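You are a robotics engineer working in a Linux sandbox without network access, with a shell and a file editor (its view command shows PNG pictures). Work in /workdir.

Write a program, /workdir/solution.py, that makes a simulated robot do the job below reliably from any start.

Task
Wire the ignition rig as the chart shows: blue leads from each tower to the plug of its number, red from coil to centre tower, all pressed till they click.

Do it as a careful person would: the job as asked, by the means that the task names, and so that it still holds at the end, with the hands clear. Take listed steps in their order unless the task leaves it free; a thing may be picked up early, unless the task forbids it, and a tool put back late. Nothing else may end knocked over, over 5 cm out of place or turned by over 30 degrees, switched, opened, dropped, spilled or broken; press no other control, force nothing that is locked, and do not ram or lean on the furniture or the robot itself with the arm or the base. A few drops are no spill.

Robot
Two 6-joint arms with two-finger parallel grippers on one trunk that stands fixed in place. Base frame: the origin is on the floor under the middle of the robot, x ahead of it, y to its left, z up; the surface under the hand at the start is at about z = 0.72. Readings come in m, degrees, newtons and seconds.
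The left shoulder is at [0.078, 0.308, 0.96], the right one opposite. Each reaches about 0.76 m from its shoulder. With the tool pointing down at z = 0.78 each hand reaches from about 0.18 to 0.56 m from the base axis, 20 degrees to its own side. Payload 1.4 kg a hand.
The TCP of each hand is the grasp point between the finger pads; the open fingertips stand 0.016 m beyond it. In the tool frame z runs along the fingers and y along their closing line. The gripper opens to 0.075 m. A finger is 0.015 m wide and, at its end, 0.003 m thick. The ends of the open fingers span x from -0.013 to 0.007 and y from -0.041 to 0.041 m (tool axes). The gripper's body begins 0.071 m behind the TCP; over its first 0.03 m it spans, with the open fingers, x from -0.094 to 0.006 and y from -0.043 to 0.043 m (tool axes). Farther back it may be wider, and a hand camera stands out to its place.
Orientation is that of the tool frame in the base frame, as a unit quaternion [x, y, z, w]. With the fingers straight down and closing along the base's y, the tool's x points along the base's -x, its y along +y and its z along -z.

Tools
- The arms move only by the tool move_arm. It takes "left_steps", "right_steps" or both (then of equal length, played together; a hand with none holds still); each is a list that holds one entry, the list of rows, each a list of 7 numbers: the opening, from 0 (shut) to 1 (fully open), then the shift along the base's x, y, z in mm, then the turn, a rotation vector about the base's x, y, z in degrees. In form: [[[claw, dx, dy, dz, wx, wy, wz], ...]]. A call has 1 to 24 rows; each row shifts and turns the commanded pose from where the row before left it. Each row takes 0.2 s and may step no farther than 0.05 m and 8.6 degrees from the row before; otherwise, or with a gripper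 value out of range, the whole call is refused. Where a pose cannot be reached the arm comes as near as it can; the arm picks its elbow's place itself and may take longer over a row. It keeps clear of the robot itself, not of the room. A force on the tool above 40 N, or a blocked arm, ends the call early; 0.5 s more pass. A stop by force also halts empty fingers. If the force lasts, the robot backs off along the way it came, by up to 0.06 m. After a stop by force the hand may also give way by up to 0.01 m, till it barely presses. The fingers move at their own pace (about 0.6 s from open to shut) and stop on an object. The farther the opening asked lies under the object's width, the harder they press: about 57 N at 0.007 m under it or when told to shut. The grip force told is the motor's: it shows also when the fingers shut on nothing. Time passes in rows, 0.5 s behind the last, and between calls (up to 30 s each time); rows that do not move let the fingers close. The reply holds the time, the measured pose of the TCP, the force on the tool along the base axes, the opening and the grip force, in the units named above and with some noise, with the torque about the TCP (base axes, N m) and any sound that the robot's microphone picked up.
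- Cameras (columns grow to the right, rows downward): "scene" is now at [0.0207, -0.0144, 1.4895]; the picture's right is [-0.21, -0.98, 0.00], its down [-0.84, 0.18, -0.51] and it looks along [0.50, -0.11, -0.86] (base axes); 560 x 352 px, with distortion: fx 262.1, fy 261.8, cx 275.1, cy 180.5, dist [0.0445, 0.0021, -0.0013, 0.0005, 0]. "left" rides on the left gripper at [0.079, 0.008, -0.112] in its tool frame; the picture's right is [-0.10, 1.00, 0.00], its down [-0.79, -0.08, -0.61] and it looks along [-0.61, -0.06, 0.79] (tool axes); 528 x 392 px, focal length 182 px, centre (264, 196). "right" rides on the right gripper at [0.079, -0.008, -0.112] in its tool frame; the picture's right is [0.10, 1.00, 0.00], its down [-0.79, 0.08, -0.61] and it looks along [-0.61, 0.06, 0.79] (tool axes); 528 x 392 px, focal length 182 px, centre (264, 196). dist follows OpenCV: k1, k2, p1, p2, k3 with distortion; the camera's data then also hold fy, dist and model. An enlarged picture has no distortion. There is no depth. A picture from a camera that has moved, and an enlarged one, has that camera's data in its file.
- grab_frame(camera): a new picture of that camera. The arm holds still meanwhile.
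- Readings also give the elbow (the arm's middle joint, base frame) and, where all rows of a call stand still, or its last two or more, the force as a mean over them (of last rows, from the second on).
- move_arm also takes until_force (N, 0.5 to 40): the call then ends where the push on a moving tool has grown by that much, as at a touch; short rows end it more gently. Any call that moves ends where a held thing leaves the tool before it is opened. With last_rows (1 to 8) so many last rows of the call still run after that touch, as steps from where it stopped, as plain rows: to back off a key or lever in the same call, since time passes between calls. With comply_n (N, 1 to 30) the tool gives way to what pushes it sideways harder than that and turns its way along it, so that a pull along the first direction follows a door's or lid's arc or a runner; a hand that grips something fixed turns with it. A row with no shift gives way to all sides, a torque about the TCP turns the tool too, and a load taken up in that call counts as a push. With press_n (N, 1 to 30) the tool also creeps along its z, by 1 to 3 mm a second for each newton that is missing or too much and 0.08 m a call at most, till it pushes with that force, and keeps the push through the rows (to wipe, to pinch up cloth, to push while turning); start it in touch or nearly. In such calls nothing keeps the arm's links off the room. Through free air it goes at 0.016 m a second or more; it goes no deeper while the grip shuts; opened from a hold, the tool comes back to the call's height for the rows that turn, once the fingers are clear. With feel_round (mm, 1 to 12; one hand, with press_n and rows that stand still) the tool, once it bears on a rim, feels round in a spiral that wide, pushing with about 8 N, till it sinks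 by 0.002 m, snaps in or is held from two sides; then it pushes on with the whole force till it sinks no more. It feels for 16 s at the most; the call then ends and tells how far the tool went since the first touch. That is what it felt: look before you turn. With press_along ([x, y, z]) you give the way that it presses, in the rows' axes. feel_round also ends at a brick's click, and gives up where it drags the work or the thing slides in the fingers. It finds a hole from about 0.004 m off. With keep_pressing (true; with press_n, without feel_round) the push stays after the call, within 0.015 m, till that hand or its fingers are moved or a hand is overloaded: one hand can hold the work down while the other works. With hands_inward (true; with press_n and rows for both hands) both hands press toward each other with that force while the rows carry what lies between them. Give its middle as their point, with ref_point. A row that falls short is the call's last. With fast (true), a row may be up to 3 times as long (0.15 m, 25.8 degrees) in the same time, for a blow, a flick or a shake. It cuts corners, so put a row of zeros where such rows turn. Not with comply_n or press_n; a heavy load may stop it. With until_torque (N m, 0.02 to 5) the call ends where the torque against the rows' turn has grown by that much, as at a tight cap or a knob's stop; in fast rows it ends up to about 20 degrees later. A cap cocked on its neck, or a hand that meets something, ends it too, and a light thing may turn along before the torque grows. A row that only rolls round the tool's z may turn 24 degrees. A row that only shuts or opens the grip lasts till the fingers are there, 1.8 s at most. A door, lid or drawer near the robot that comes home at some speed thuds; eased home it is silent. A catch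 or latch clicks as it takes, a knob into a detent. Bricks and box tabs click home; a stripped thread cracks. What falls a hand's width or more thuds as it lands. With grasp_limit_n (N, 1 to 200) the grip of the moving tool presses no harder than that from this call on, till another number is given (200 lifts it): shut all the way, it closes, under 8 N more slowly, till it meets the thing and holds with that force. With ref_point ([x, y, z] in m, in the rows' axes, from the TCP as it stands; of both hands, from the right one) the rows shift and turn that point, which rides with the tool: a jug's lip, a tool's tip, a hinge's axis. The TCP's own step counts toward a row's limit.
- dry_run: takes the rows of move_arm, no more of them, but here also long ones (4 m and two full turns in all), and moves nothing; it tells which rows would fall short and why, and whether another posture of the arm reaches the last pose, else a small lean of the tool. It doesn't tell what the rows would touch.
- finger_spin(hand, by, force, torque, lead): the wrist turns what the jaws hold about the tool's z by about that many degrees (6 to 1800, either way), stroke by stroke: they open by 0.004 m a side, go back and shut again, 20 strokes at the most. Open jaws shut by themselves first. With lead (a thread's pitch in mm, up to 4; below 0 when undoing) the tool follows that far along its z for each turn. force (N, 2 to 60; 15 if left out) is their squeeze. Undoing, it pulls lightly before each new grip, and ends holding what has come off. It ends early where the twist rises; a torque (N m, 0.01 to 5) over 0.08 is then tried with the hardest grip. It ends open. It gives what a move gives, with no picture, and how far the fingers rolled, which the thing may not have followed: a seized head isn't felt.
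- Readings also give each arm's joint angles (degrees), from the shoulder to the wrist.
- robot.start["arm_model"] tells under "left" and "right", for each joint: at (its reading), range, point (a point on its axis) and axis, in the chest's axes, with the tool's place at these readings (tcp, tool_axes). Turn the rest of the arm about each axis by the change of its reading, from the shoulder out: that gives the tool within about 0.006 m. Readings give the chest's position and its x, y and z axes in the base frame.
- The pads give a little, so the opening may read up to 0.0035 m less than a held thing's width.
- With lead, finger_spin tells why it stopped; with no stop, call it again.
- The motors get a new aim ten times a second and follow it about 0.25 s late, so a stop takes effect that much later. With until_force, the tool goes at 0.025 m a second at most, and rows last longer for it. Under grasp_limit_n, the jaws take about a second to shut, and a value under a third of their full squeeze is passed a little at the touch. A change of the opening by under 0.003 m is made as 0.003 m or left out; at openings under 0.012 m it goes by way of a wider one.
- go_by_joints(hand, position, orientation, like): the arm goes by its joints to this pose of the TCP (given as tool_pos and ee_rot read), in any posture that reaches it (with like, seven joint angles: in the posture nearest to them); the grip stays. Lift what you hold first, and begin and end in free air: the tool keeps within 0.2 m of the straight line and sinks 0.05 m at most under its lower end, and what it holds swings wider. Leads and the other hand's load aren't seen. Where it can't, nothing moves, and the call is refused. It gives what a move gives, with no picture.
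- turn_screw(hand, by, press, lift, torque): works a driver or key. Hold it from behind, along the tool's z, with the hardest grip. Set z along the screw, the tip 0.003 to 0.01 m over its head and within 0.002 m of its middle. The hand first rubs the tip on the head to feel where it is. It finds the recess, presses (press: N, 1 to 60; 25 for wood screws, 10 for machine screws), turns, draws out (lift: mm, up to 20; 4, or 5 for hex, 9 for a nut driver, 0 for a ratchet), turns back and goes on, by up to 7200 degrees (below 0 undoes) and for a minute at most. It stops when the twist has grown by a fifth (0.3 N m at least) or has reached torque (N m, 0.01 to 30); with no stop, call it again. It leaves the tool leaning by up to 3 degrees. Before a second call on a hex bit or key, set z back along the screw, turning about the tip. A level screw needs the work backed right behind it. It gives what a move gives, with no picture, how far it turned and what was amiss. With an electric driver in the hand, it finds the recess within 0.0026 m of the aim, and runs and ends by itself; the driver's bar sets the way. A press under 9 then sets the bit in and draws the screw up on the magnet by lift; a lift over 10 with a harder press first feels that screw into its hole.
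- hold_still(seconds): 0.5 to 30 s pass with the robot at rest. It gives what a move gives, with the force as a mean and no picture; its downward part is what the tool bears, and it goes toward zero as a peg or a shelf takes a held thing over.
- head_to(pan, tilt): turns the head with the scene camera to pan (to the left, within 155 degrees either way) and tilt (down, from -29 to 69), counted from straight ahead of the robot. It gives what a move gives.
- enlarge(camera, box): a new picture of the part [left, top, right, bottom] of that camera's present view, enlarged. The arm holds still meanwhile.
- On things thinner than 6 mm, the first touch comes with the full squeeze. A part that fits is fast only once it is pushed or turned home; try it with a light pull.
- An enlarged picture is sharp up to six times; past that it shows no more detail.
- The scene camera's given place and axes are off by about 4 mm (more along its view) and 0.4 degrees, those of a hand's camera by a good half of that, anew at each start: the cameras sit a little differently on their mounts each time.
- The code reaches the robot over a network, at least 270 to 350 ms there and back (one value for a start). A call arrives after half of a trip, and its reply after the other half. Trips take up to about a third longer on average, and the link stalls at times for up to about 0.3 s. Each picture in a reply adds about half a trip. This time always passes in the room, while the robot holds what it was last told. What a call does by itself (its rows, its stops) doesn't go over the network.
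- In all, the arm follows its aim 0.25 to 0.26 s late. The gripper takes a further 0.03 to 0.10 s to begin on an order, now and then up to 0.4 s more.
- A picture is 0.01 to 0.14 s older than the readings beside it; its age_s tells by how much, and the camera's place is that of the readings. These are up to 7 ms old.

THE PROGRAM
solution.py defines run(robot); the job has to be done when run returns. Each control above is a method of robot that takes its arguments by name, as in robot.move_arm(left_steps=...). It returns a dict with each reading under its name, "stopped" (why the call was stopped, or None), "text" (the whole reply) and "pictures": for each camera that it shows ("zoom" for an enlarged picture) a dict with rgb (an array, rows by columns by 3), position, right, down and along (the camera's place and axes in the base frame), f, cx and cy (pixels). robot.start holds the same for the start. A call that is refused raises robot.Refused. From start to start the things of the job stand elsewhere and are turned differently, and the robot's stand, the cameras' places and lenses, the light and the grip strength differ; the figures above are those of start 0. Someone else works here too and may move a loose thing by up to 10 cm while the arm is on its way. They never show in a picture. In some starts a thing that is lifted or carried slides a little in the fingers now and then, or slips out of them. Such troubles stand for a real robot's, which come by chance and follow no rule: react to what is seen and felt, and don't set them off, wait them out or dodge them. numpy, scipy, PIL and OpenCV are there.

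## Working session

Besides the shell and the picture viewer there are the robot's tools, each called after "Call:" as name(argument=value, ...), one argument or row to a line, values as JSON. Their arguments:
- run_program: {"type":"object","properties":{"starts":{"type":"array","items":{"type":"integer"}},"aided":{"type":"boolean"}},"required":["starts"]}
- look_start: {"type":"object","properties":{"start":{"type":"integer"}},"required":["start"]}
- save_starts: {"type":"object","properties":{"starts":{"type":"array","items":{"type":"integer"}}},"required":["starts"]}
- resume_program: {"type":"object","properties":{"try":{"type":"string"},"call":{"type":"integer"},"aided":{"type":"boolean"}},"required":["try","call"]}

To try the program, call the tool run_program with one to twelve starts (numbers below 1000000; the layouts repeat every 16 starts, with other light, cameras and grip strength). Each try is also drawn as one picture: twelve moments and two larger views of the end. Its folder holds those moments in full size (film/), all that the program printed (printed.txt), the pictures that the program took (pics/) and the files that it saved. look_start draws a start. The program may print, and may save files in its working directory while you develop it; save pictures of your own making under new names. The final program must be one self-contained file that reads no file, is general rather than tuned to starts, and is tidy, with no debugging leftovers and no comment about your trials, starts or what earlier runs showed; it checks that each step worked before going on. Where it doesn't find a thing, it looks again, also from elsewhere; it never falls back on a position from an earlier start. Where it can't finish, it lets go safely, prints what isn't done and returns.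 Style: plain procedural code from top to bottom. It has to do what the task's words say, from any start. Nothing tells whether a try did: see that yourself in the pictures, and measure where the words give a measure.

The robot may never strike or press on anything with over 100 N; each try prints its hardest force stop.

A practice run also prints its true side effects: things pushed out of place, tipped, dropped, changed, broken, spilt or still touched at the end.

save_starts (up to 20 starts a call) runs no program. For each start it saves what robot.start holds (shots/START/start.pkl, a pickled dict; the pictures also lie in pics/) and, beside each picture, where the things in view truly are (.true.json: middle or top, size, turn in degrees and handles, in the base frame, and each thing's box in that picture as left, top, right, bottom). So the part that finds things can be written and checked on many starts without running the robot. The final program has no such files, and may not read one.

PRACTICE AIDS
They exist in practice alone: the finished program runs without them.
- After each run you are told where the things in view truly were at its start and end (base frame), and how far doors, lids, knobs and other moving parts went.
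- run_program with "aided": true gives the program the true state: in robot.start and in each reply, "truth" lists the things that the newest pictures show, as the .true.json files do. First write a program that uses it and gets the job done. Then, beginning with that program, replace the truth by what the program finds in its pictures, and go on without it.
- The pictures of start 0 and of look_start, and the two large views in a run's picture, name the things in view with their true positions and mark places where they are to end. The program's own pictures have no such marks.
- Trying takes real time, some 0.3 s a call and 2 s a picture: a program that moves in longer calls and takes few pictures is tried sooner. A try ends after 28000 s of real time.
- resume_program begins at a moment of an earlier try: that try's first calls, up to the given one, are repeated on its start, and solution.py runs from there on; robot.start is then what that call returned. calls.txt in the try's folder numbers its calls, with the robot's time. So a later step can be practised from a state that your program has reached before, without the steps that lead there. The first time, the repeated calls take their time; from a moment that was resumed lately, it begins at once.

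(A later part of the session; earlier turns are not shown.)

```bash
cd /workdir; cat src/p3_move.py; cat src/dev_tail.py
```

```text
# ---------------------------------------------------------------- moving

USUAL_REST = np.radians([-40.0, -20.0, 100.0, 60.0, 90.0, 0.0])


def take_readings(reply):
    S.last = reply
    S.read = {hand: pose(Rotation.from_quat(reply[hand + "_ee_rot"]).as_matrix(), reply[hand + "_tool_pos"]) for hand in SIDE}


def call(name, **arguments):
    reply = getattr(S.robot, name)(**arguments)
    if "time_s" in reply:
        take_readings(reply)
    S.clicks += "snap" in str(reply.get("heard"))
    S.pops += "pop" in str(reply.get("heard"))
    return reply


def read_pose(hand):
    return S.read[hand]


def joints(hand):
    """The true joint angles of an arm."""
    q = joints_for(hand, read_pose(hand))
    if np.isnan(q).any():
        q = np.radians(S.last[hand + "_joint angles"])[[0, 1, 3, 4, 5, 6]]
    return q + joint_error(hand, gravity_load(hand, q), S.calibration)


def tool(hand):
    """The true pose of a hand's tool."""
    return forward(hand, joints(hand))


def opening(hand):
    return S.last[hand + "_opening"]


def as_read(hand, q):
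    """The tool's pose as the robot reads it at the true joint angles q."""
    return forward(hand, q - joint_error(hand, gravity_load(hand, q - S.calibration[OFFSETS[hand]]), S.calibration))


def play(paths, origin=None, **options):
    """Send each hand through its list of poses (as read), one to a row. Gives the reason for a stop, or None.

    The rows start from the measured pose, or from origin where the robot is known to aim elsewhere.
    """
    length = max(len(path) for path in paths.values())
    steps = {}
    for hand, path in paths.items():
        poses = np.array([read_pose(hand) if origin is None else origin] + list(path) + [path[-1]] * (length - len(path)))
        shifts = np.diff(poses[:, :3, 3], axis=0) * 1000
        turns = np.degrees(rotvec(poses[1:, :3, :3] @ np.swapaxes(poses[:-1, :3, :3], -1, -2)))
        claw = np.full((length, 1), np.clip(S.claw[hand] / FULL_OPENING, 0, 1))
        steps[hand + "_steps"] = np.hstack([claw, shifts, turns])
    parts = 1 + np.max([np.maximum(norm(rows[:, 1:4]) / 45, norm(rows[:, 4:]) / 8) for rows in steps.values()], 0).astype(int)
    for key, rows in steps.items():
        steps[key] = np.repeat(np.c_[rows[:, 0], rows[:, 1:] / parts[:, None]], parts, 0).round(4).tolist()
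    for first in range(0, parts.sum(), 24):
        reply = call("move_arm", **{key: [rows[first:first + 24]] for key, rows in steps.items()}, **options)
        if reply["stopped"]:
            return reply["stopped"]
    return None


def stay(hand, rows=1, **options):
    return play({hand: [read_pose(hand)] * rows}, **options)


def wait(seconds):
    call("hold_still", seconds=max(0.5, seconds))


def set_grip(hand, width, **options):
    S.claw[hand] = width
    stay(hand, **options)


def eased(count):
    """Fractions of a way for so many rows, slow at both ends."""
    t = np.arange(1, count + 1) / count
    return 0.4 * t + 0.6 * t * t * (3 - 2 * t)


def between(A, B, fractions):
    """Poses on the straight way from A to B."""
    t = np.asarray(fractions)[:, None]
    return pose(rotation(t * rotvec(B[:3, :3] @ A[:3, :3].T)) @ A[:3, :3], A[:3, 3] + t * (B[:3, 3] - A[:3, 3]))


def glide(goals, speed=0.1, **options):
    """Move the tools in straight lines to true poses."""
    ways = {hand: (read_pose(hand), as_read(hand, joints_for(hand, T))) for hand, T in goals.items()}
    if any(np.isnan(B).any() for _, B in ways.values()):
        return "out of reach"
    count = max(max(norm(B[:3, 3] - A[:3, 3]) / (0.2 * speed), norm(rotvec(B[:3, :3] @ A[:3, :3].T)) / min(0.1, 1.2 * speed))
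                for A, B in ways.values())
    return play({hand: between(A, B, eased(int(count) + 1)) for hand, (A, B) in ways.items()}, **options)


def settle(hand, T, point=np.zeros(3), tolerance=0.001, tries=4):
    """Correct the aim until a point of the tool has come to rest where the true pose T has it."""
    goal = as_read(hand, joints_for(hand, T))
    if np.isnan(goal).any():
        return False
    for attempt in range(tries + 1):
        now = read_pose(hand)
        shift, twist = carry(goal, point) - carry(now, point), rotvec(goal[:3, :3] @ now[:3, :3].T)
        if norm(shift) < tolerance and norm(twist) < 0.035:
            return True
        if attempt == tries or norm(shift) > 0.03 or norm(twist) > 0.25:
            return False
        R = rotation(0.5 * twist) @ now[:3, :3]
        if play({hand: [pose(R, carry(now, point) + 0.7 * shift - R @ point)]}):
            return False


def reach_for(hand, q, places, point=np.zeros(3)):
    """The joint angles q with shoulder and elbow changed so that a point of the tool comes to the places."""
    q = q.copy()
    for _ in range(4):
        p = carry(forward(hand, q[:, None] + 1e-4 * np.eye(4, 6) * [1, 1, 1, 0, 0, 0]), point)
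        J = (p[:, :3] - p[:, 3:]) / 1e-4
        q[:, :3] += np.linalg.solve(J @ np.swapaxes(J, 1, 2) + 1e-4 * np.eye(3), J @ (places - p[:, 3])[..., None])[..., 0]
    return q


def way_points(way, step, straight):
    """Configurations of both arms (rows of 2 x 6 angles) on a way through the given ones."""
    pieces = [np.linspace(a, b, int(np.abs(b - a).max() / step) + 2) for a, b in zip(way, way[1:])]
    for piece in pieces if straight else []:
        for k, hand in enumerate(SIDE):
            piece[:, k] = reach_for(hand, piece[:, k], np.linspace(*forward(hand, piece[[0, -1], k])[:, :3, 3], len(piece)))
    return np.concatenate([pieces[0][:1]] + [piece[1:] for piece in pieces])


def strand_gap(hand, q, width):
    """Gap between an arm and the cables that are already plugged."""
    if not len(S.strands):
        return np.ones(q.shape[:-1])
    centres, radii = arm_balls(hand, q, width)
    return (cKDTree(S.strands).query(centres, distance_upper_bound=0.12)[0].clip(max=1) - radii).min(-1)


def way_lack(way, moving, extra):
    """How much room a way of both arms lacks, beyond what its two ends lack."""
    q = way_points(way, 0.07, extra is not None)
    width = {hand: max(opening(hand), S.claw[hand]) for hand in SIDE}
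    gaps = [1.5 * (arms_gap("left", q[:, 0], width["left"], q[:, 1], width["right"]) - 0.03)]
    for k, hand in enumerate(SIDE):
        if hand in moving:
            gaps.append(room_gaps(hand, q[:, k], width[hand]).min(-1) - 0.035)
            gaps.append(strand_gap(hand, q[:, k], width[hand]) - 0.02)
            gaps.append(0.3 * np.minimum(joint_room(hand, q[:, k]), q[:, k, 2] - 0.3) - 0.01)
    if extra:
        gaps += list(extra(dict(zip(SIDE, (q[:, 0], q[:, 1])))))
    gaps, gone = np.array(gaps), np.r_[0, np.cumsum(np.abs(np.diff(q, axis=0)).max((1, 2)))]
    allowed = np.minimum(0, np.minimum(gaps[:, :1] + 0.05 * gone, gaps[:, -1:] + 0.05 * (gone[-1] - gone)))
    lack = np.maximum(allowed - gaps - 0.004, 0)
    return lack.max() + lack.sum(0).mean()


def find_way(start, end, moving, extra):
    """The least lack of room on a way from start to end, and the configurations of both arms on that way."""
    free = np.array([[hand in moving] for hand in SIDE])
    best = trial = (way_lack([start, end], moving, extra), [start, end])
    for attempt in range(600):
        if best[0] <= 0.00002 * max(attempt - 50, 0):
            break
        phase = attempt % 150
        if phase < 35 or len(trial[1]) == 2:
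            spread = 0.1 + 0.014 * min(phase, 35)
            vias = [start + (t + S.random.normal(0, spread / 3, (2, 1))) * (end - start) - [0, spread, spread / 2, 0, 0, 0]
                    + S.random.normal(0, spread, (2, 6)) for t in ((0.5,) if attempt < 14 else (0.25, 0.75))]
        else:
            vias = [q + S.random.normal(0, S.random.uniform(0.05, 0.35), (2, 6)) * (S.random.random((2, 6)) < 0.4) for q in trial[1][1:-1]]
        way = [start] + [np.where(free, np.clip(q, JOINT_LOW + 0.1, JOINT_HIGH - 0.1), start) for q in vias] + [end]
        lack = way_lack(way, moving, extra)
        if lack < trial[0] or phase == 0:
            trial = (lack, way)
        best = min(best, trial, key=lambda found: found[0])
    for _ in range(25 * (len(best[1]) > 2)):  # shorten the detour
        way = np.array(best[1])
        way[1:-1] += S.random.uniform(0, 0.3, (1, 2, 6)) * (np.linspace(start, end, len(way)) - way)[1:-1]
        best = min((way_lack(way, moving, extra), way), best, key=lambda found: found[0])
    say('   way', attempt, round(best[0], 3)) if attempt > 60 else 0
    return best


def travel(goals, speed=0.2, extra=None, most_lack=0.02, **options):
    """Move to true joint angles on a way that keeps clear of things, and back again if something bars it.

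    With a load, extra(q) gives its gaps, and the TCPs go in straight pieces.
    """
    start = np.array([joints(hand) for hand in SIDE])
    end = np.array([goals.get(hand, start[k]) for k, hand in enumerate(SIDE)])
    lack, way = (np.inf, None) if np.isnan(end).any() else find_way(start, end, goals, extra)
    if lack > most_lack:
        S.trail = (np.array([start, start]), list(goals))
        return False
    S.trail = (way_points(way, 0.005, extra is not None), list(goals))
    if run_along(*S.trail, speed, **options):
        return all(norm(joints(hand) - q) < 0.3 for hand, q in goals.items())
    S.stops += 1
    retrace()
    return False


def run_along(q, hands, speed, **options):
    """Move the hands through densely spaced configurations. Gives whether they got to the end."""
    poses = {hand: as_read(hand, q[:, k]) for k, hand in enumerate(SIDE) if hand in hands}
    cost = np.max([np.maximum(norm(np.diff(T[:, :3, 3], axis=0)) / (0.2 * min(speed, 0.17)),
                              norm(rotvec(T[1:, :3, :3] @ np.swapaxes(T[:-1, :3, :3], -1, -2))) / min(0.1, 0.8 * speed))
                   for T in poses.values()], 0)
    cost = np.r_[0, np.cumsum(cost)]
    rows = np.minimum(np.searchsorted(cost, eased(int(cost[-1]) + 2) * cost[-1] - 1e-9), len(q) - 1)
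    return not play({hand: T[rows] for hand, T in poses.items()}, **options)


def retrace():
    """Go back along the last way, which frees whatever was caught on it."""
    q, hands = S.trail
    reached = norm(q - [joints(hand) for hand in SIDE]).sum(1).argmin()
    say('retrace', reached, len(q))
    return run_along(q[max(reached, 1)::-1], hands, 0.1)


def choose_rests():
    """For each arm a high posture that leaves the scene camera a free view of the bench."""
    bench = carry(rig_pose(), [[x, y, 0.73] for x in (-0.14, 0.05, 0.3) for y in np.arange(-0.33, 0.4, 0.06)])
    for hand in SIDE:
        q = np.clip(USUAL_REST + S.random.normal(0, 0.3, (400, 6)) * [1.3, 0.6, 1, 1, 0.5, 0], JOINT_LOW + 0.15, JOINT_HIGH - 0.15)
        q = q[(room_gaps(hand, q, FULL_OPENING).min(-1) > 0.045) & (q[:, 1] > -0.65)]
        centres, radii = arm_balls(hand, q, FULL_OPENING)
        gap = sight_gap(camera_now("scene")[:3, 3], bench, centres[:, None], radii).min(-1)
        S.rest[hand] = q[(np.minimum(gap, 0.02) - 0.02 * norm(q - USUAL_REST)).argmax()]


def rest(*hands):
    return all([travel({hand: S.rest[hand]}) for hand in hands if norm(joints(hand) - S.rest[hand]) > 0.1])


def begin(robot):
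    S.robot = robot
    take_readings(robot.start)
    S.random = np.random.default_rng(0)
    S.calibration = np.zeros(len(CALIBRATION_SPREAD))
    S.calibration[0] = 0.5
    S.covariance = np.diag(CALIBRATION_SPREAD ** 2)
    S.claw = {hand: FULL_OPENING for hand in SIDE}
    S.rest = {hand: USUAL_REST for hand in SIDE}
    S.hand_view = make_view("left", robot.start["pictures"]["left"])
    S.chart = (0.23, 0.0, 0.0, 0.3)
    S.plugged = {}
    S.held = {}
    S.clicks = S.pops = S.stops = S.tangles = 0
    S.missed = []
    S.strands = S.loose = S.in_the_way = np.zeros((0, 3))
    S.moved_aside = 0

# ================= development only
import pickle, os, time, sys, glob
np.set_printoptions(precision=4, suppress=True, linewidth=200)
_call = call
LIMIT = 1e9
class Enough(Exception): pass
DEV = SimpleNamespace(n=0, log=[], t0=time.process_time())
def call(name, **arguments):
    if S.last['time_s'] > LIMIT: say('TIME'); raise Enough()
    r = _call(name, **arguments); DEV.n += 1
    if r.get('stopped'): say('STOP', r['stopped'].split('hand)')[-1][:70])
    known = ('left', 'right', 'time_s', 'chest', 'head', 'stopped', 'text', 'pictures', 'truth')
    extra = {a: b for a, b in r.items() if not a.startswith(known + ('stops so',)) and 'times' not in a and a != 'taken'}
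    if extra: say(str(extra)[:200])
    if r.get('stopped') and 'blocked' in r['stopped']: keep('blocked')
    return r
def say(*a):
    import re
    t = re.sub(r'np\.\w+\(([^)]*)\)', r'\1', ' '.join(str(x) for x in a)).replace("'", '')
    print('[%d %.0fs cpu%.0f]' % (DEV.n, S.last['time_s'], time.process_time() - DEV.t0), t, flush=True, file=open('log.txt', 'a'))
def checkpoint(tag='', **more):
    d = {k: v for k, v in vars(S).items() if k != 'robot'}; d['last'] = {a: b for a, b in S.last.items() if a != 'pictures'}
    pickle.dump((d, more), open('ck_%04d%s.pkl' % (DEV.n, tag), 'wb')); say('checkpoint', tag)
def restore(robot, path):
    d, more = pickle.load(open(glob.glob('/workdir/runs/' + path + '*.pkl')[0], 'rb')); vars(S).update(d); S.robot = robot
    DEV.n = int(path.split('ck_')[1][:4])
    return more
def savelog(): pickle.dump(DEV.log, open('log.pkl', 'wb'))
def auto(robot):
    for f in sorted(glob.glob('/workdir/runs/*/ck_*.pkl'), reverse=True):
        d, more = pickle.load(open(f, 'rb'))
        if abs(d['last']['time_s'] - robot.start['time_s']) < 3 and all(np.allclose(d['last'][h + '_tool_pos'], robot.start[h + '_tool_pos'], atol=6e-4) for h in SIDE):
            S.pops = S.stops = S.tangles = 0; S.in_the_way = np.zeros((0, 3)); vars(S).update(d); S.robot = robot; take_readings(robot.start); DEV.n = int(f.split('ck_')[1][:4]); print('restored', f)
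            return more
    raise RuntimeError('no checkpoint')
def keep(tag, *things):
    def strip(x):
        if isinstance(x, (list, tuple)): return type(x)(strip(y) for y in x)
        if isinstance(x, SimpleNamespace): return SimpleNamespace(**{k: v for k, v in vars(x).items() if k != 'colours'})
        return x
    st = {k: v for k, v in vars(S).items() if k not in ('robot', 'scene', 'hand_view')}; st['last'] = {a: b for a, b in S.last.items() if a != 'pictures'}
    pickle.dump((strip(things), st), open('keep_%04d_%s.pkl' % (DEV.n, tag), 'wb'))
def F(h): return np.array(S.last.get(h + '_mean force', S.last[h + '_force']))
_wire = wire
def wire(names, colour):
    import traceback
    for _ in range(4):
        try: return _wire(names, colour)
        except Enough: raise
        except Exception:
            say('CRASH', traceback.format_exc()[-900:]); DEV.crashes = getattr(DEV, 'crashes', 0) + 1
            if DEV.crashes > 2: raise Enough()
    return False
_run = run
def run(robot):
    try:
        if robot.start['time_s'] > 1:
            more = auto(robot)
            if ONE: wire(more['names'], colour_at(more['names'][0]))
            else: wire_all()
            rest(*SIDE)
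        else: _run(robot)
    except Enough: pass
    print('plugged', len(S.plugged), 'time', int(S.last['time_s']), 'calls', DEV.n)
ONE = False
```

```bash
cd /workdir; cat src/p9_seat.py
```

```text
# ---------------------------------------------------------------- pressing the boots in

PIN_LENGTH = PIN_TIP[2] - BARREL_BASE
HOVER = 0.022
PUSHES = (6, 11, 15, 19, 22, 25, 28, 31, 34, 36)  # newtons


def winding(T, toward):
    """By what angle a cable from the fingers toward a point misses the hand's body and the boot that they hold."""
    way = unit(((toward - T[..., :3, 3])[..., None, :] @ T[..., :3, :3])[..., 0, :])
    angles = np.radians(np.arange(50, 226, 12))
    return np.arccos((way[..., :1] * np.sin(angles) + way[..., 2:] * np.cos(angles)).max(-1).clip(-1, 1))


def cable_gaps(tools, boots):
    """What the cable between two boots has to spare: in its length, and in keeping off the tools that hold them."""
    ends = [carry(B, TAIL_END - [0.03, 0, 0]) for B in boots]
    gaps = [CABLE_LENGTH - 0.1 - norm(ends[0] - ends[1])]
    for T, end in zip(tools, ends[::-1]):
        gaps.append(0.04 * (winding(T, end) - 0.7))
        gaps.append(0.5 * (sight_gap(*ends, carry(T, HAND_BALLS[:, :3]), HAND_BALLS[:, 3]) - 0.015 - 0.3 * gaps[0]))
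    return gaps


def carrying(plan):
    """The gaps that the held boots and their cable need on a way."""
    def gaps(q):
        tools = [forward(hand, q[hand]) for hand in S.held]
        boots = [T @ held for T, held in zip(tools, S.held.values())]
        return ([bench_distance(carry(B, PIN_TIP)) - 0.025 for B in boots]
                + cable_gaps(tools, boots + [S.plugged[name] for name in plan.names if name in S.plugged]))
    return gaps


def strained():
    """Whether the cable pulls hard on the hands that hold its boots."""
    forces = [np.array(S.last[hand + "_force"]) for hand in S.held]
    return norm(forces[0] - forces[1]) > 30 and norm(forces).min() > 12 if len(forces) == 2 else any(norm(force) > 26 for force in forces)


def over_socket(hand, name, angle, height):
    """The tool's pose that has the pin's tip at a height over a socket."""
    return shifted(seated(name, angle), (PIN_LENGTH + height) * UP) @ inverse(S.held[hand])


def waiting_posture(hand, own, busy):
    """Where a hand can wait with its boot while the other works at the pose busy: cost and joint angles."""
    other, count = OTHER[hand], 6000
    shifts = S.random.normal(size=(count, 3)) * [0.08, 0.08, 0.05] + [0, 0.05 * SIDE[hand], 0.07]
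    turns = S.random.normal(0, 0.45, (count, 3))
    T = pose(rotation(turns) @ own[:3, :3], own[:3, 3] + shifts)
    q, low = joints_for(hand, T), shifted(busy, -HOVER * UP)
    spare, *clear = cable_gaps([T, low], [T @ S.held[hand], low @ S.held[other]])
    cost = (2 * norm(shifts) + 0.4 * norm(turns) + 60 * np.maximum(0.025 - spare, 0) + 12 * np.maximum(spare - 0.05, 0)
            + 60 * np.maximum(0.012 - np.array(clear), 0).sum(0)
            + 20 * np.maximum(0.12 - np.minimum(joint_room(hand, q), np.nan_to_num(q[:, 2]) - 0.35), 0)
            + 60 * np.maximum(0.05 - bench_distance(carry(T @ S.held[hand], PIN_TIP)), 0))
    index = np.argsort(cost)[:900]
    index = index[cost[index] < 20]
    if not len(index):
        return np.inf, np.full(6, np.nan)
    q, cost = q[index], cost[index]
    gaps = [room_gaps(hand, q, 0.01).min(1), strand_gap(hand, q, 0.01) + 0.015]
    for way in (busy, shifted(busy, -(HOVER + PIN_LENGTH) * UP), backed(shifted(busy, -HOVER * UP), 0.04)):
        posture = joints_for(other, way)
        if not np.isnan(posture).any():
            gaps.append(arms_gap(hand, q, 0.01, posture, RELEASE_OPENING))
    gap = np.min(gaps, 0)
    cost = cost + 80 * np.maximum(0.04 - gap, 0) + 99 * (gap < 0.01)
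    return cost.min(), q[cost.argmin()]


def bear(hand, point, aim, upright, forces):
    """Aim the soft joints so that a point of the tool exerts the forces, one to a row. Gives the new aim."""
    q = joints_for(hand, pose(upright, carry(read_pose(hand), point) - upright @ point))
    goals = forward(hand, q + np.asarray(forces) @ yielding(hand, q, point).T)
    if np.isnan(goals).any():
        return aim
    rows = 1 + int(norm(rotvec(goals[0, :3, :3] @ aim[:3, :3].T)) / 0.05)
    stopped = play({hand: list(between(aim, goals[0], np.arange(1, rows + 1) / rows)) + list(goals[1:])}, aim)
    return read_pose(hand) if stopped else goals[-1]


def pushing(force, rocking=0.0):
    """The forces of a push straight down; a sideways force that goes round once frees a pin that sticks."""
    return np.vstack([np.zeros(3), rocking * heading(np.linspace(0, 2 * np.pi, 7 if rocking else 0)), np.zeros((2, 3))]) - force * UP


def push_to_click(hand, point, aim, forces, limit):
    """Push harder step by step, till the click or till the force read passes the limit, and ease off. Gives whether it came."""
    clicks, start, upright = S.clicks, carry(read_pose(hand), point), read_pose(hand)[:3, :3]
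    for force in forces:
        aim = bear(hand, point, aim, upright, pushing(force, 2.0 * (force > 12)))
        gone = carry(read_pose(hand), point) - start
        say('   push', force, (gone * 1000).round(1), F(hand).round())
        if S.clicks > clicks or S.last["stopped"] or norm(S.last[hand + "_force"]) > limit or norm(gone[:2]) > 0.006 + 0.0004 * force:
            break
    bear(hand, point, aim, upright, pushing(0))
    return S.clicks > clicks


def pull_out(hand, name):
    """Draw the held boot up and clear of a socket, pulling harder while it sticks. Gives whether it came."""
    aim, tip, force = read_pose(hand), carry(S.held[hand], PIN_TIP), 0
    upright, height = aim[:3, :3], (carry(tool(hand), tip) - socket_place(name))[2]
    for _ in range(20):
        before, pops = height, S.pops
        aim = bear(hand, tip, aim, upright, pushing(-force))
        height = (carry(tool(hand), tip) - socket_place(name))[2]
        say('   pull', force, round(1000 * height, 1), F(hand).round(), opening(hand))
        if height > 0.0008 * force - 0.003 or not holds_boot(hand):
            break
        force = 5 if S.pops > pops or height > before + 0.012 else min(force + 4, 38)
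    bear(hand, tip, aim, upright, pushing(0))
    return holds_boot(hand) and height > -0.003 and not glide({hand: shifted(tool(hand), 0.03 * UP)}, 0.05)


def inched(hand, point, shifts):
    """Poses (as read) that shift a point of the tool by shoulder and elbow alone, as the soft wrist sticks in small moves."""
    now = read_pose(hand)
    q = np.tile(np.nan_to_num(joints_for(hand, now)), (len(shifts), 1))
    return forward(hand, reach_for(hand, q, carry(now, point) + shifts, point))


def inch(hand, point, shift):
    return play({hand: inched(hand, point, np.outer(eased(1 + int(norm(shift) / 0.005)), shift))})


def pin_view(hand, hole):
    return look(hand, np.vstack([hole, carry(tool(hand) @ S.held[hand], np.array([PIN_TIP, TAIL_END, BOOT_TOP]))]), 0.017)


def sight_pin(hand, colour, hole, reach):
    """Find the held boot's pin anew, and a socket's hole in the same picture. Gives the hole, or None."""
    view = pin_view(hand, hole)
    shift, share = centre_pin(view, colour, tool(hand) @ S.held[hand])
    B = shifted(tool(hand) @ S.held[hand], shift * (share > 0.55))
    S.held[hand] = inverse(tool(hand)) @ B
    found, score = find_hole(view, hole, reach, [B])
    keep('pin', view, B, found)
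    say('   pin', ((carry(B, PIN_TIP) - found) * 1000).round(1), 'read', ((carry(B, PIN_TIP) - hole) * 1000).round(1), round(score, 2), round(share, 2))
    return found if score > 0.3 else None


def pin_miss(view, B, hole):
    """By how much a pin that has been set down missed the hole, or None where its tip has gone in behind the near rim."""
    found, score = find_hole(view, hole, 0.007, [B])
    tip, centre = carry(B, PIN_TIP), found if score > 0.3 else hole
    sight = unit(tip - view.T[:3, 3])
    miss, ahead = tip - centre - sight * (tip - centre)[2] / sight[2], unit(sight * [1, 1, 0])
    beyond, aside = -dot(miss, ahead), norm(np.cross(miss, ahead))
    rim = centre - 0.0041 * ahead + np.outer([-0.0006, 0, 0.0006], np.cross(UP, ahead))
    on_rim = sample(colours(view)["yellow"], project(view, rim)).mean() > 0.5
    hidden = sample(colours(view)["yellow"], project(view, tip + 0.0007 * unit(B[:3, 2] - sight * dot(sight, B[:3, 2])))) < 0.5
    lined_up = beyond > (0.002 if hidden else 0.003) and aside < 0.002
    sunk = (tip - hole)[2] < -0.0075 and hidden and (lined_up or score < 0.3)
    keep('pin', view, B, found)
    say('   land u %.1f v %.1f z %.1f' % (1000 * dot(miss, ahead), 1000 * np.cross(ahead, miss)[2], 1000 * (tip - centre)[2]), round(score, 2), 'brass %.1f' % (not hidden), ((tip - hole) * 1000).round(1), 'rim' * int(on_rim), 'cover %.0f' % (100 * cable_over(view, hole, [B])))
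    return None if norm((tip - hole)[:2]) < 0.0065 and (sunk or (lined_up and not on_rim)) else miss


def enter(hand, name, plan):
    """Steer the held pin over a socket and set it down, till it goes in. Gives the hole's place and the arm's aim, or None."""
    hole, seen, landings = socket_place(name), False, 0
    bias = 0.001 * unit((camera_now(hand)[:3, 3] - hole) * [1, 1, 0])
    for step in range(20):
        found = sight_pin(hand, plan.colour, hole, 0.006 if seen else 0.012)
        if found is not None:
            hole, seen = found, True
        if landings == 6 or (step >= 2 and not seen) or not holds_boot(hand):
            break
        tip = carry(S.held[hand], PIN_TIP)
        way = hole + bias - carry(tool(hand), tip)
        if seen and way[2] > -0.012 and norm(way[:2]) < 0.0035:
            path = inched(hand, tip, np.vstack([way * [1, 1, 0.3], way * [1, 1, 0.7], way, way - 0.003 * UP]))
            if play({hand: path}):
                break
            upright = path[-1][:3, :3]
            aim = bear(hand, tip, path[-1], upright, np.vstack([np.outer([-2, -4], UP), pushing(min(7 + 1.5 * landings, 11), 1.5)]))
            view, B = pin_view(hand, hole), tool(hand) @ S.held[hand]
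            miss, covered = pin_miss(view, B, hole), cable_over(view, hole, [B]) > 0.035 * 1.5 ** plan.covered
            if miss is None and not covered:
                return hole, aim
            bear(hand, tip, aim, upright, pushing(0))
            if covered:
                say('COVERED')
                plan.covered += 1
                break
            bias, landings = bias - 0.45 * miss / max(norm(miss) / 0.0045, 1), landings + 1
            way = np.maximum(hole - carry(tool(hand), tip), 0) * UP + 0.002 * UP
        if inch(hand, tip, way + 0.007 * UP):
            break
    return None


def shut_empty(hand):
    """Shut the fingers on nothing, drawing farther back as long as they catch something. They stay open otherwise."""
    for _ in range(2):
        if opening(hand) > 0.002:
            set_grip(hand, 0.0)
        if opening(hand) < 0.002:
            return True
        say('   caught', opening(hand))
        let_go(hand, TAKE_OPENING, 0.03)
    return False


def pressing_pose(hand, name, B):
    """The best way to set a corner of the shut fingertips on a boot's top: its cost, the tool's pose and the corner."""
    leans, tilts = (a.ravel() for a in np.meshgrid(np.radians([-30, -15, 0, 15, 30]), np.radians([12, 20, 30])))
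    R = seated(name, HEADINGS)[:, None, :3, :3] @ turn(0, leans) @ turn(1, -tilts)
    corners = np.broadcast_to(np.c_[0 * leans + 0.004, 0.0025 * np.sign(leans), 0 * leans + 0.016], R.shape[:-1])
    T = pose(R, carry(B, BOOT_TOP) - dot(R, corners[..., None, :]))
    q = np.nan_to_num(joints_for(hand, T))
    gap = arms_gap(hand, q, 0.0, joints(OTHER[hand]), opening(OTHER[hand]))
    cost = (pressing_costs(hand, T, corners, 0.0) + 5 * leans ** 2 + 0.5 * norm(q - joints(hand)) + 80 * np.maximum(0.035 - gap, 0)
            + S.random.uniform(0, 0.3, gap.shape))
    return cost.min(), T.reshape(-1, 4, 4)[cost.argmin()], corners.reshape(-1, 3)[cost.argmin()]


def press_home(hand, name, colour, B):
    """Press a boot that stands in its socket home with the shut fingertips.

    Gives whether it clicked, or None where the boot is not there.
    """
    cost, T, corner = pressing_pose(hand, name, B)
    say('press', name, round(cost, 1))
    shut_empty(hand)
    if cost > 50 or not travel({hand: joints_for(hand, shifted(T, 0.035 * UP))}, 0.1) or not shut_empty(hand):
        return False
    glide({hand: shifted(T, 0.015 * UP)}, 0.05)
    clicked = False
    for step in range(8):
        views = boot_views(hand, B, 0.016)
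        spread = np.array([0.002 if step else 0.004] * 2 + [0.002, 0.06, 0.06, 0.15])
        found, shares, _ = fit_boot(views, colour, B, spread, spread)
        keep('hand', views, found)
        if shares.max() < 0.25 and max(find_hole(view, socket_place(name), 0.007)[1] for view in views) > 0.45:
            say('   top gone', shares.round(2))
            clicked = None
            break
        if shares[0] > 0.17:
            sight = found[:3, 3] - views[0].T[:3, 3]
            B = shifted(found, sight * (B[2, 3] - found[2, 3]) / sight[2])
        way = carry(B, BOOT_TOP) - carry(tool(hand), corner)
        say('   top', shares.round(2), (-way * 1000).round(1))
        if way[2] > -0.009 and norm(way[:2]) < 0.002 + 0.0004 * step:
            path = inched(hand, corner, np.outer(eased(4), way - 0.004 * UP))
            clicked = not play({hand: path}) and push_to_click(hand, corner, path[-1], PUSHES, 37)
            break
        if inch(hand, corner, way + max(-way[2] - 0.008, 0.005) * UP):
            break
    glide({hand: shifted(T, 0.035 * UP)}, 0.06)
    return clicked


def insert(hand, name, angle, plan):
    """Put the held boot's pin into a socket and press till it clicks. Gives whether it did."""
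    for _ in range(2):
        T, clicks = over_socket(hand, name, angle, HOVER), S.clicks
        if glide({hand: T}, 0.05) or not holds_boot(hand) or strained():
            return False
        settle(hand, T, carry(S.held[hand], PIN_TIP), 0.005, 2)
        say('   hover', np.degrees(rotvec(tool(hand)[:3, :3] @ T[:3, :3].T)).round(1), F(hand).round(), 'q3 %.0f' % np.degrees(joints(hand)[2]))
        hole, aim = enter(hand, name, plan) or (None, None)
        say('ENTER', aim is not None)
        if aim is not None:
            tip = carry(S.held[hand], PIN_TIP)
            can_press = pressing_pose(hand, name, seated(name, angle))[0] < 50
            clicked = push_to_click(hand, tip, aim, PUSHES[1:5 if can_press else None], 28 if can_press else 36) or S.clicks > clicks
            offset = carry(tool(hand), tip) - hole
            say('   eased', clicked, (offset * 1000).round(1), F(hand).round())
            if clicked or (offset[2] < -0.0065 and norm(offset[:2]) < 0.0075):
                let_go(hand, RELEASE_OPENING, 0.06)
                B = shifted(seated(name, angle), max(PIN_LENGTH + offset[2], 0.003) * UP)
                for _ in range(3):
                    if clicked is False:
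                        clicked = press_home(hand, name, plan.colour, B)
                if clicked is False:
                    draw_out([hand], name, shifted(seated(name, angle), 0.003 * UP))
                return bool(clicked)
        if not pull_out(hand, name) or not measure_grip(hand, plan.colour, 0.0012) or aim is None:
            break
    return False


def approach(plan, best):
    """Bring one held boot over its socket; the other hand, if it holds one too, waits nearby. Gives the hand and whether it got there."""
    hover = {hand: over_socket(hand, best.sockets[hand], best.angles[hand], HOVER) for hand in S.held}
    first = {hand: 0.4 * hand_costs(plan, hand)[0, best.index[0], way] for hand, way in zip(SIDE, best.index[1:])}
    for hand in best.anew:
        hover[hand] = shifted(seated(best.sockets[hand], best.angles[hand]), 0.07 * UP) @ GRIPS[grip_costs(plan, hand).argmin()]
    stops = S.stops
    for most_lack in (0.005, 0.007, 0.012, 0.02) if len(S.held) == 2 else (0.02,):
        hand, goals = next(iter(S.held)), {}
        if len(S.held) == 2:
            waits = {hand: waiting_posture(hand, hover[hand], hover[OTHER[hand]]) for hand in SIDE}
            hand = max(SIDE, key=lambda hand: (hand not in best.anew, waits[hand][0] + first[hand]))
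            goals[OTHER[hand]] = waits[OTHER[hand]][1]
            first[hand] -= 2
            say('waits', {h: round(w[0], 1) for h, w in waits.items()})
        goals[hand] = joints_for(hand, shifted(hover[hand], 0.015 * UP))
        arrived = travel(goals, 0.12, carrying(plan), most_lack)
        if arrived or S.stops > stops:
            break
    return hand, arrived


def seat_boot(plan):
    """Press in one of the held boots, or let go of one where both are held too awkwardly."""
    best = best_seating(plan)
    share, angles = best.sockets, best.angles
    if len(best.anew) == 2:
        say('both anew')
        let_go(S.random.choice(best.anew), TAKE_OPENING, STAND_OFF)
        return
    hand, arrived = approach(plan, best)
    name, covered = share[hand], plan.covered
    say('seat', hand, name, {h: np.degrees(t).round() for h, t in angles.items()}, 'cost %.1f' % best.cost, np.degrees(rotvec(S.held[hand][:3, :3].T)).round())
    if arrived and not strained() and holds_boot(hand) and measure_grip(hand, plan.colour, 0.0012):
        cost = heading_costs(plan)
        if cost[best.index] > cost.min() + 2 or hand in best_seating(plan).anew:
            return
        if insert(hand, name, angles[hand], plan):
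            S.plugged[name], plan.regrips, plan.covered = seated(name, angles[hand]), 0, 0
            rest(hand)
            return
    say('seat failed', arrived, strained(), [F(h).round() for h in S.held])
    apart = off_heading(angles[hand])
    plan.failed[name] += 1 + 4 * (apart < 0.9) if plan.covered > covered else 3 + 5 * (apart < 0.4)
    if hand not in S.held:
        rest(hand)
    elif strained() and (not retrace() or strained()):
        let_go(hand, TAKE_OPENING, STAND_OFF)
```

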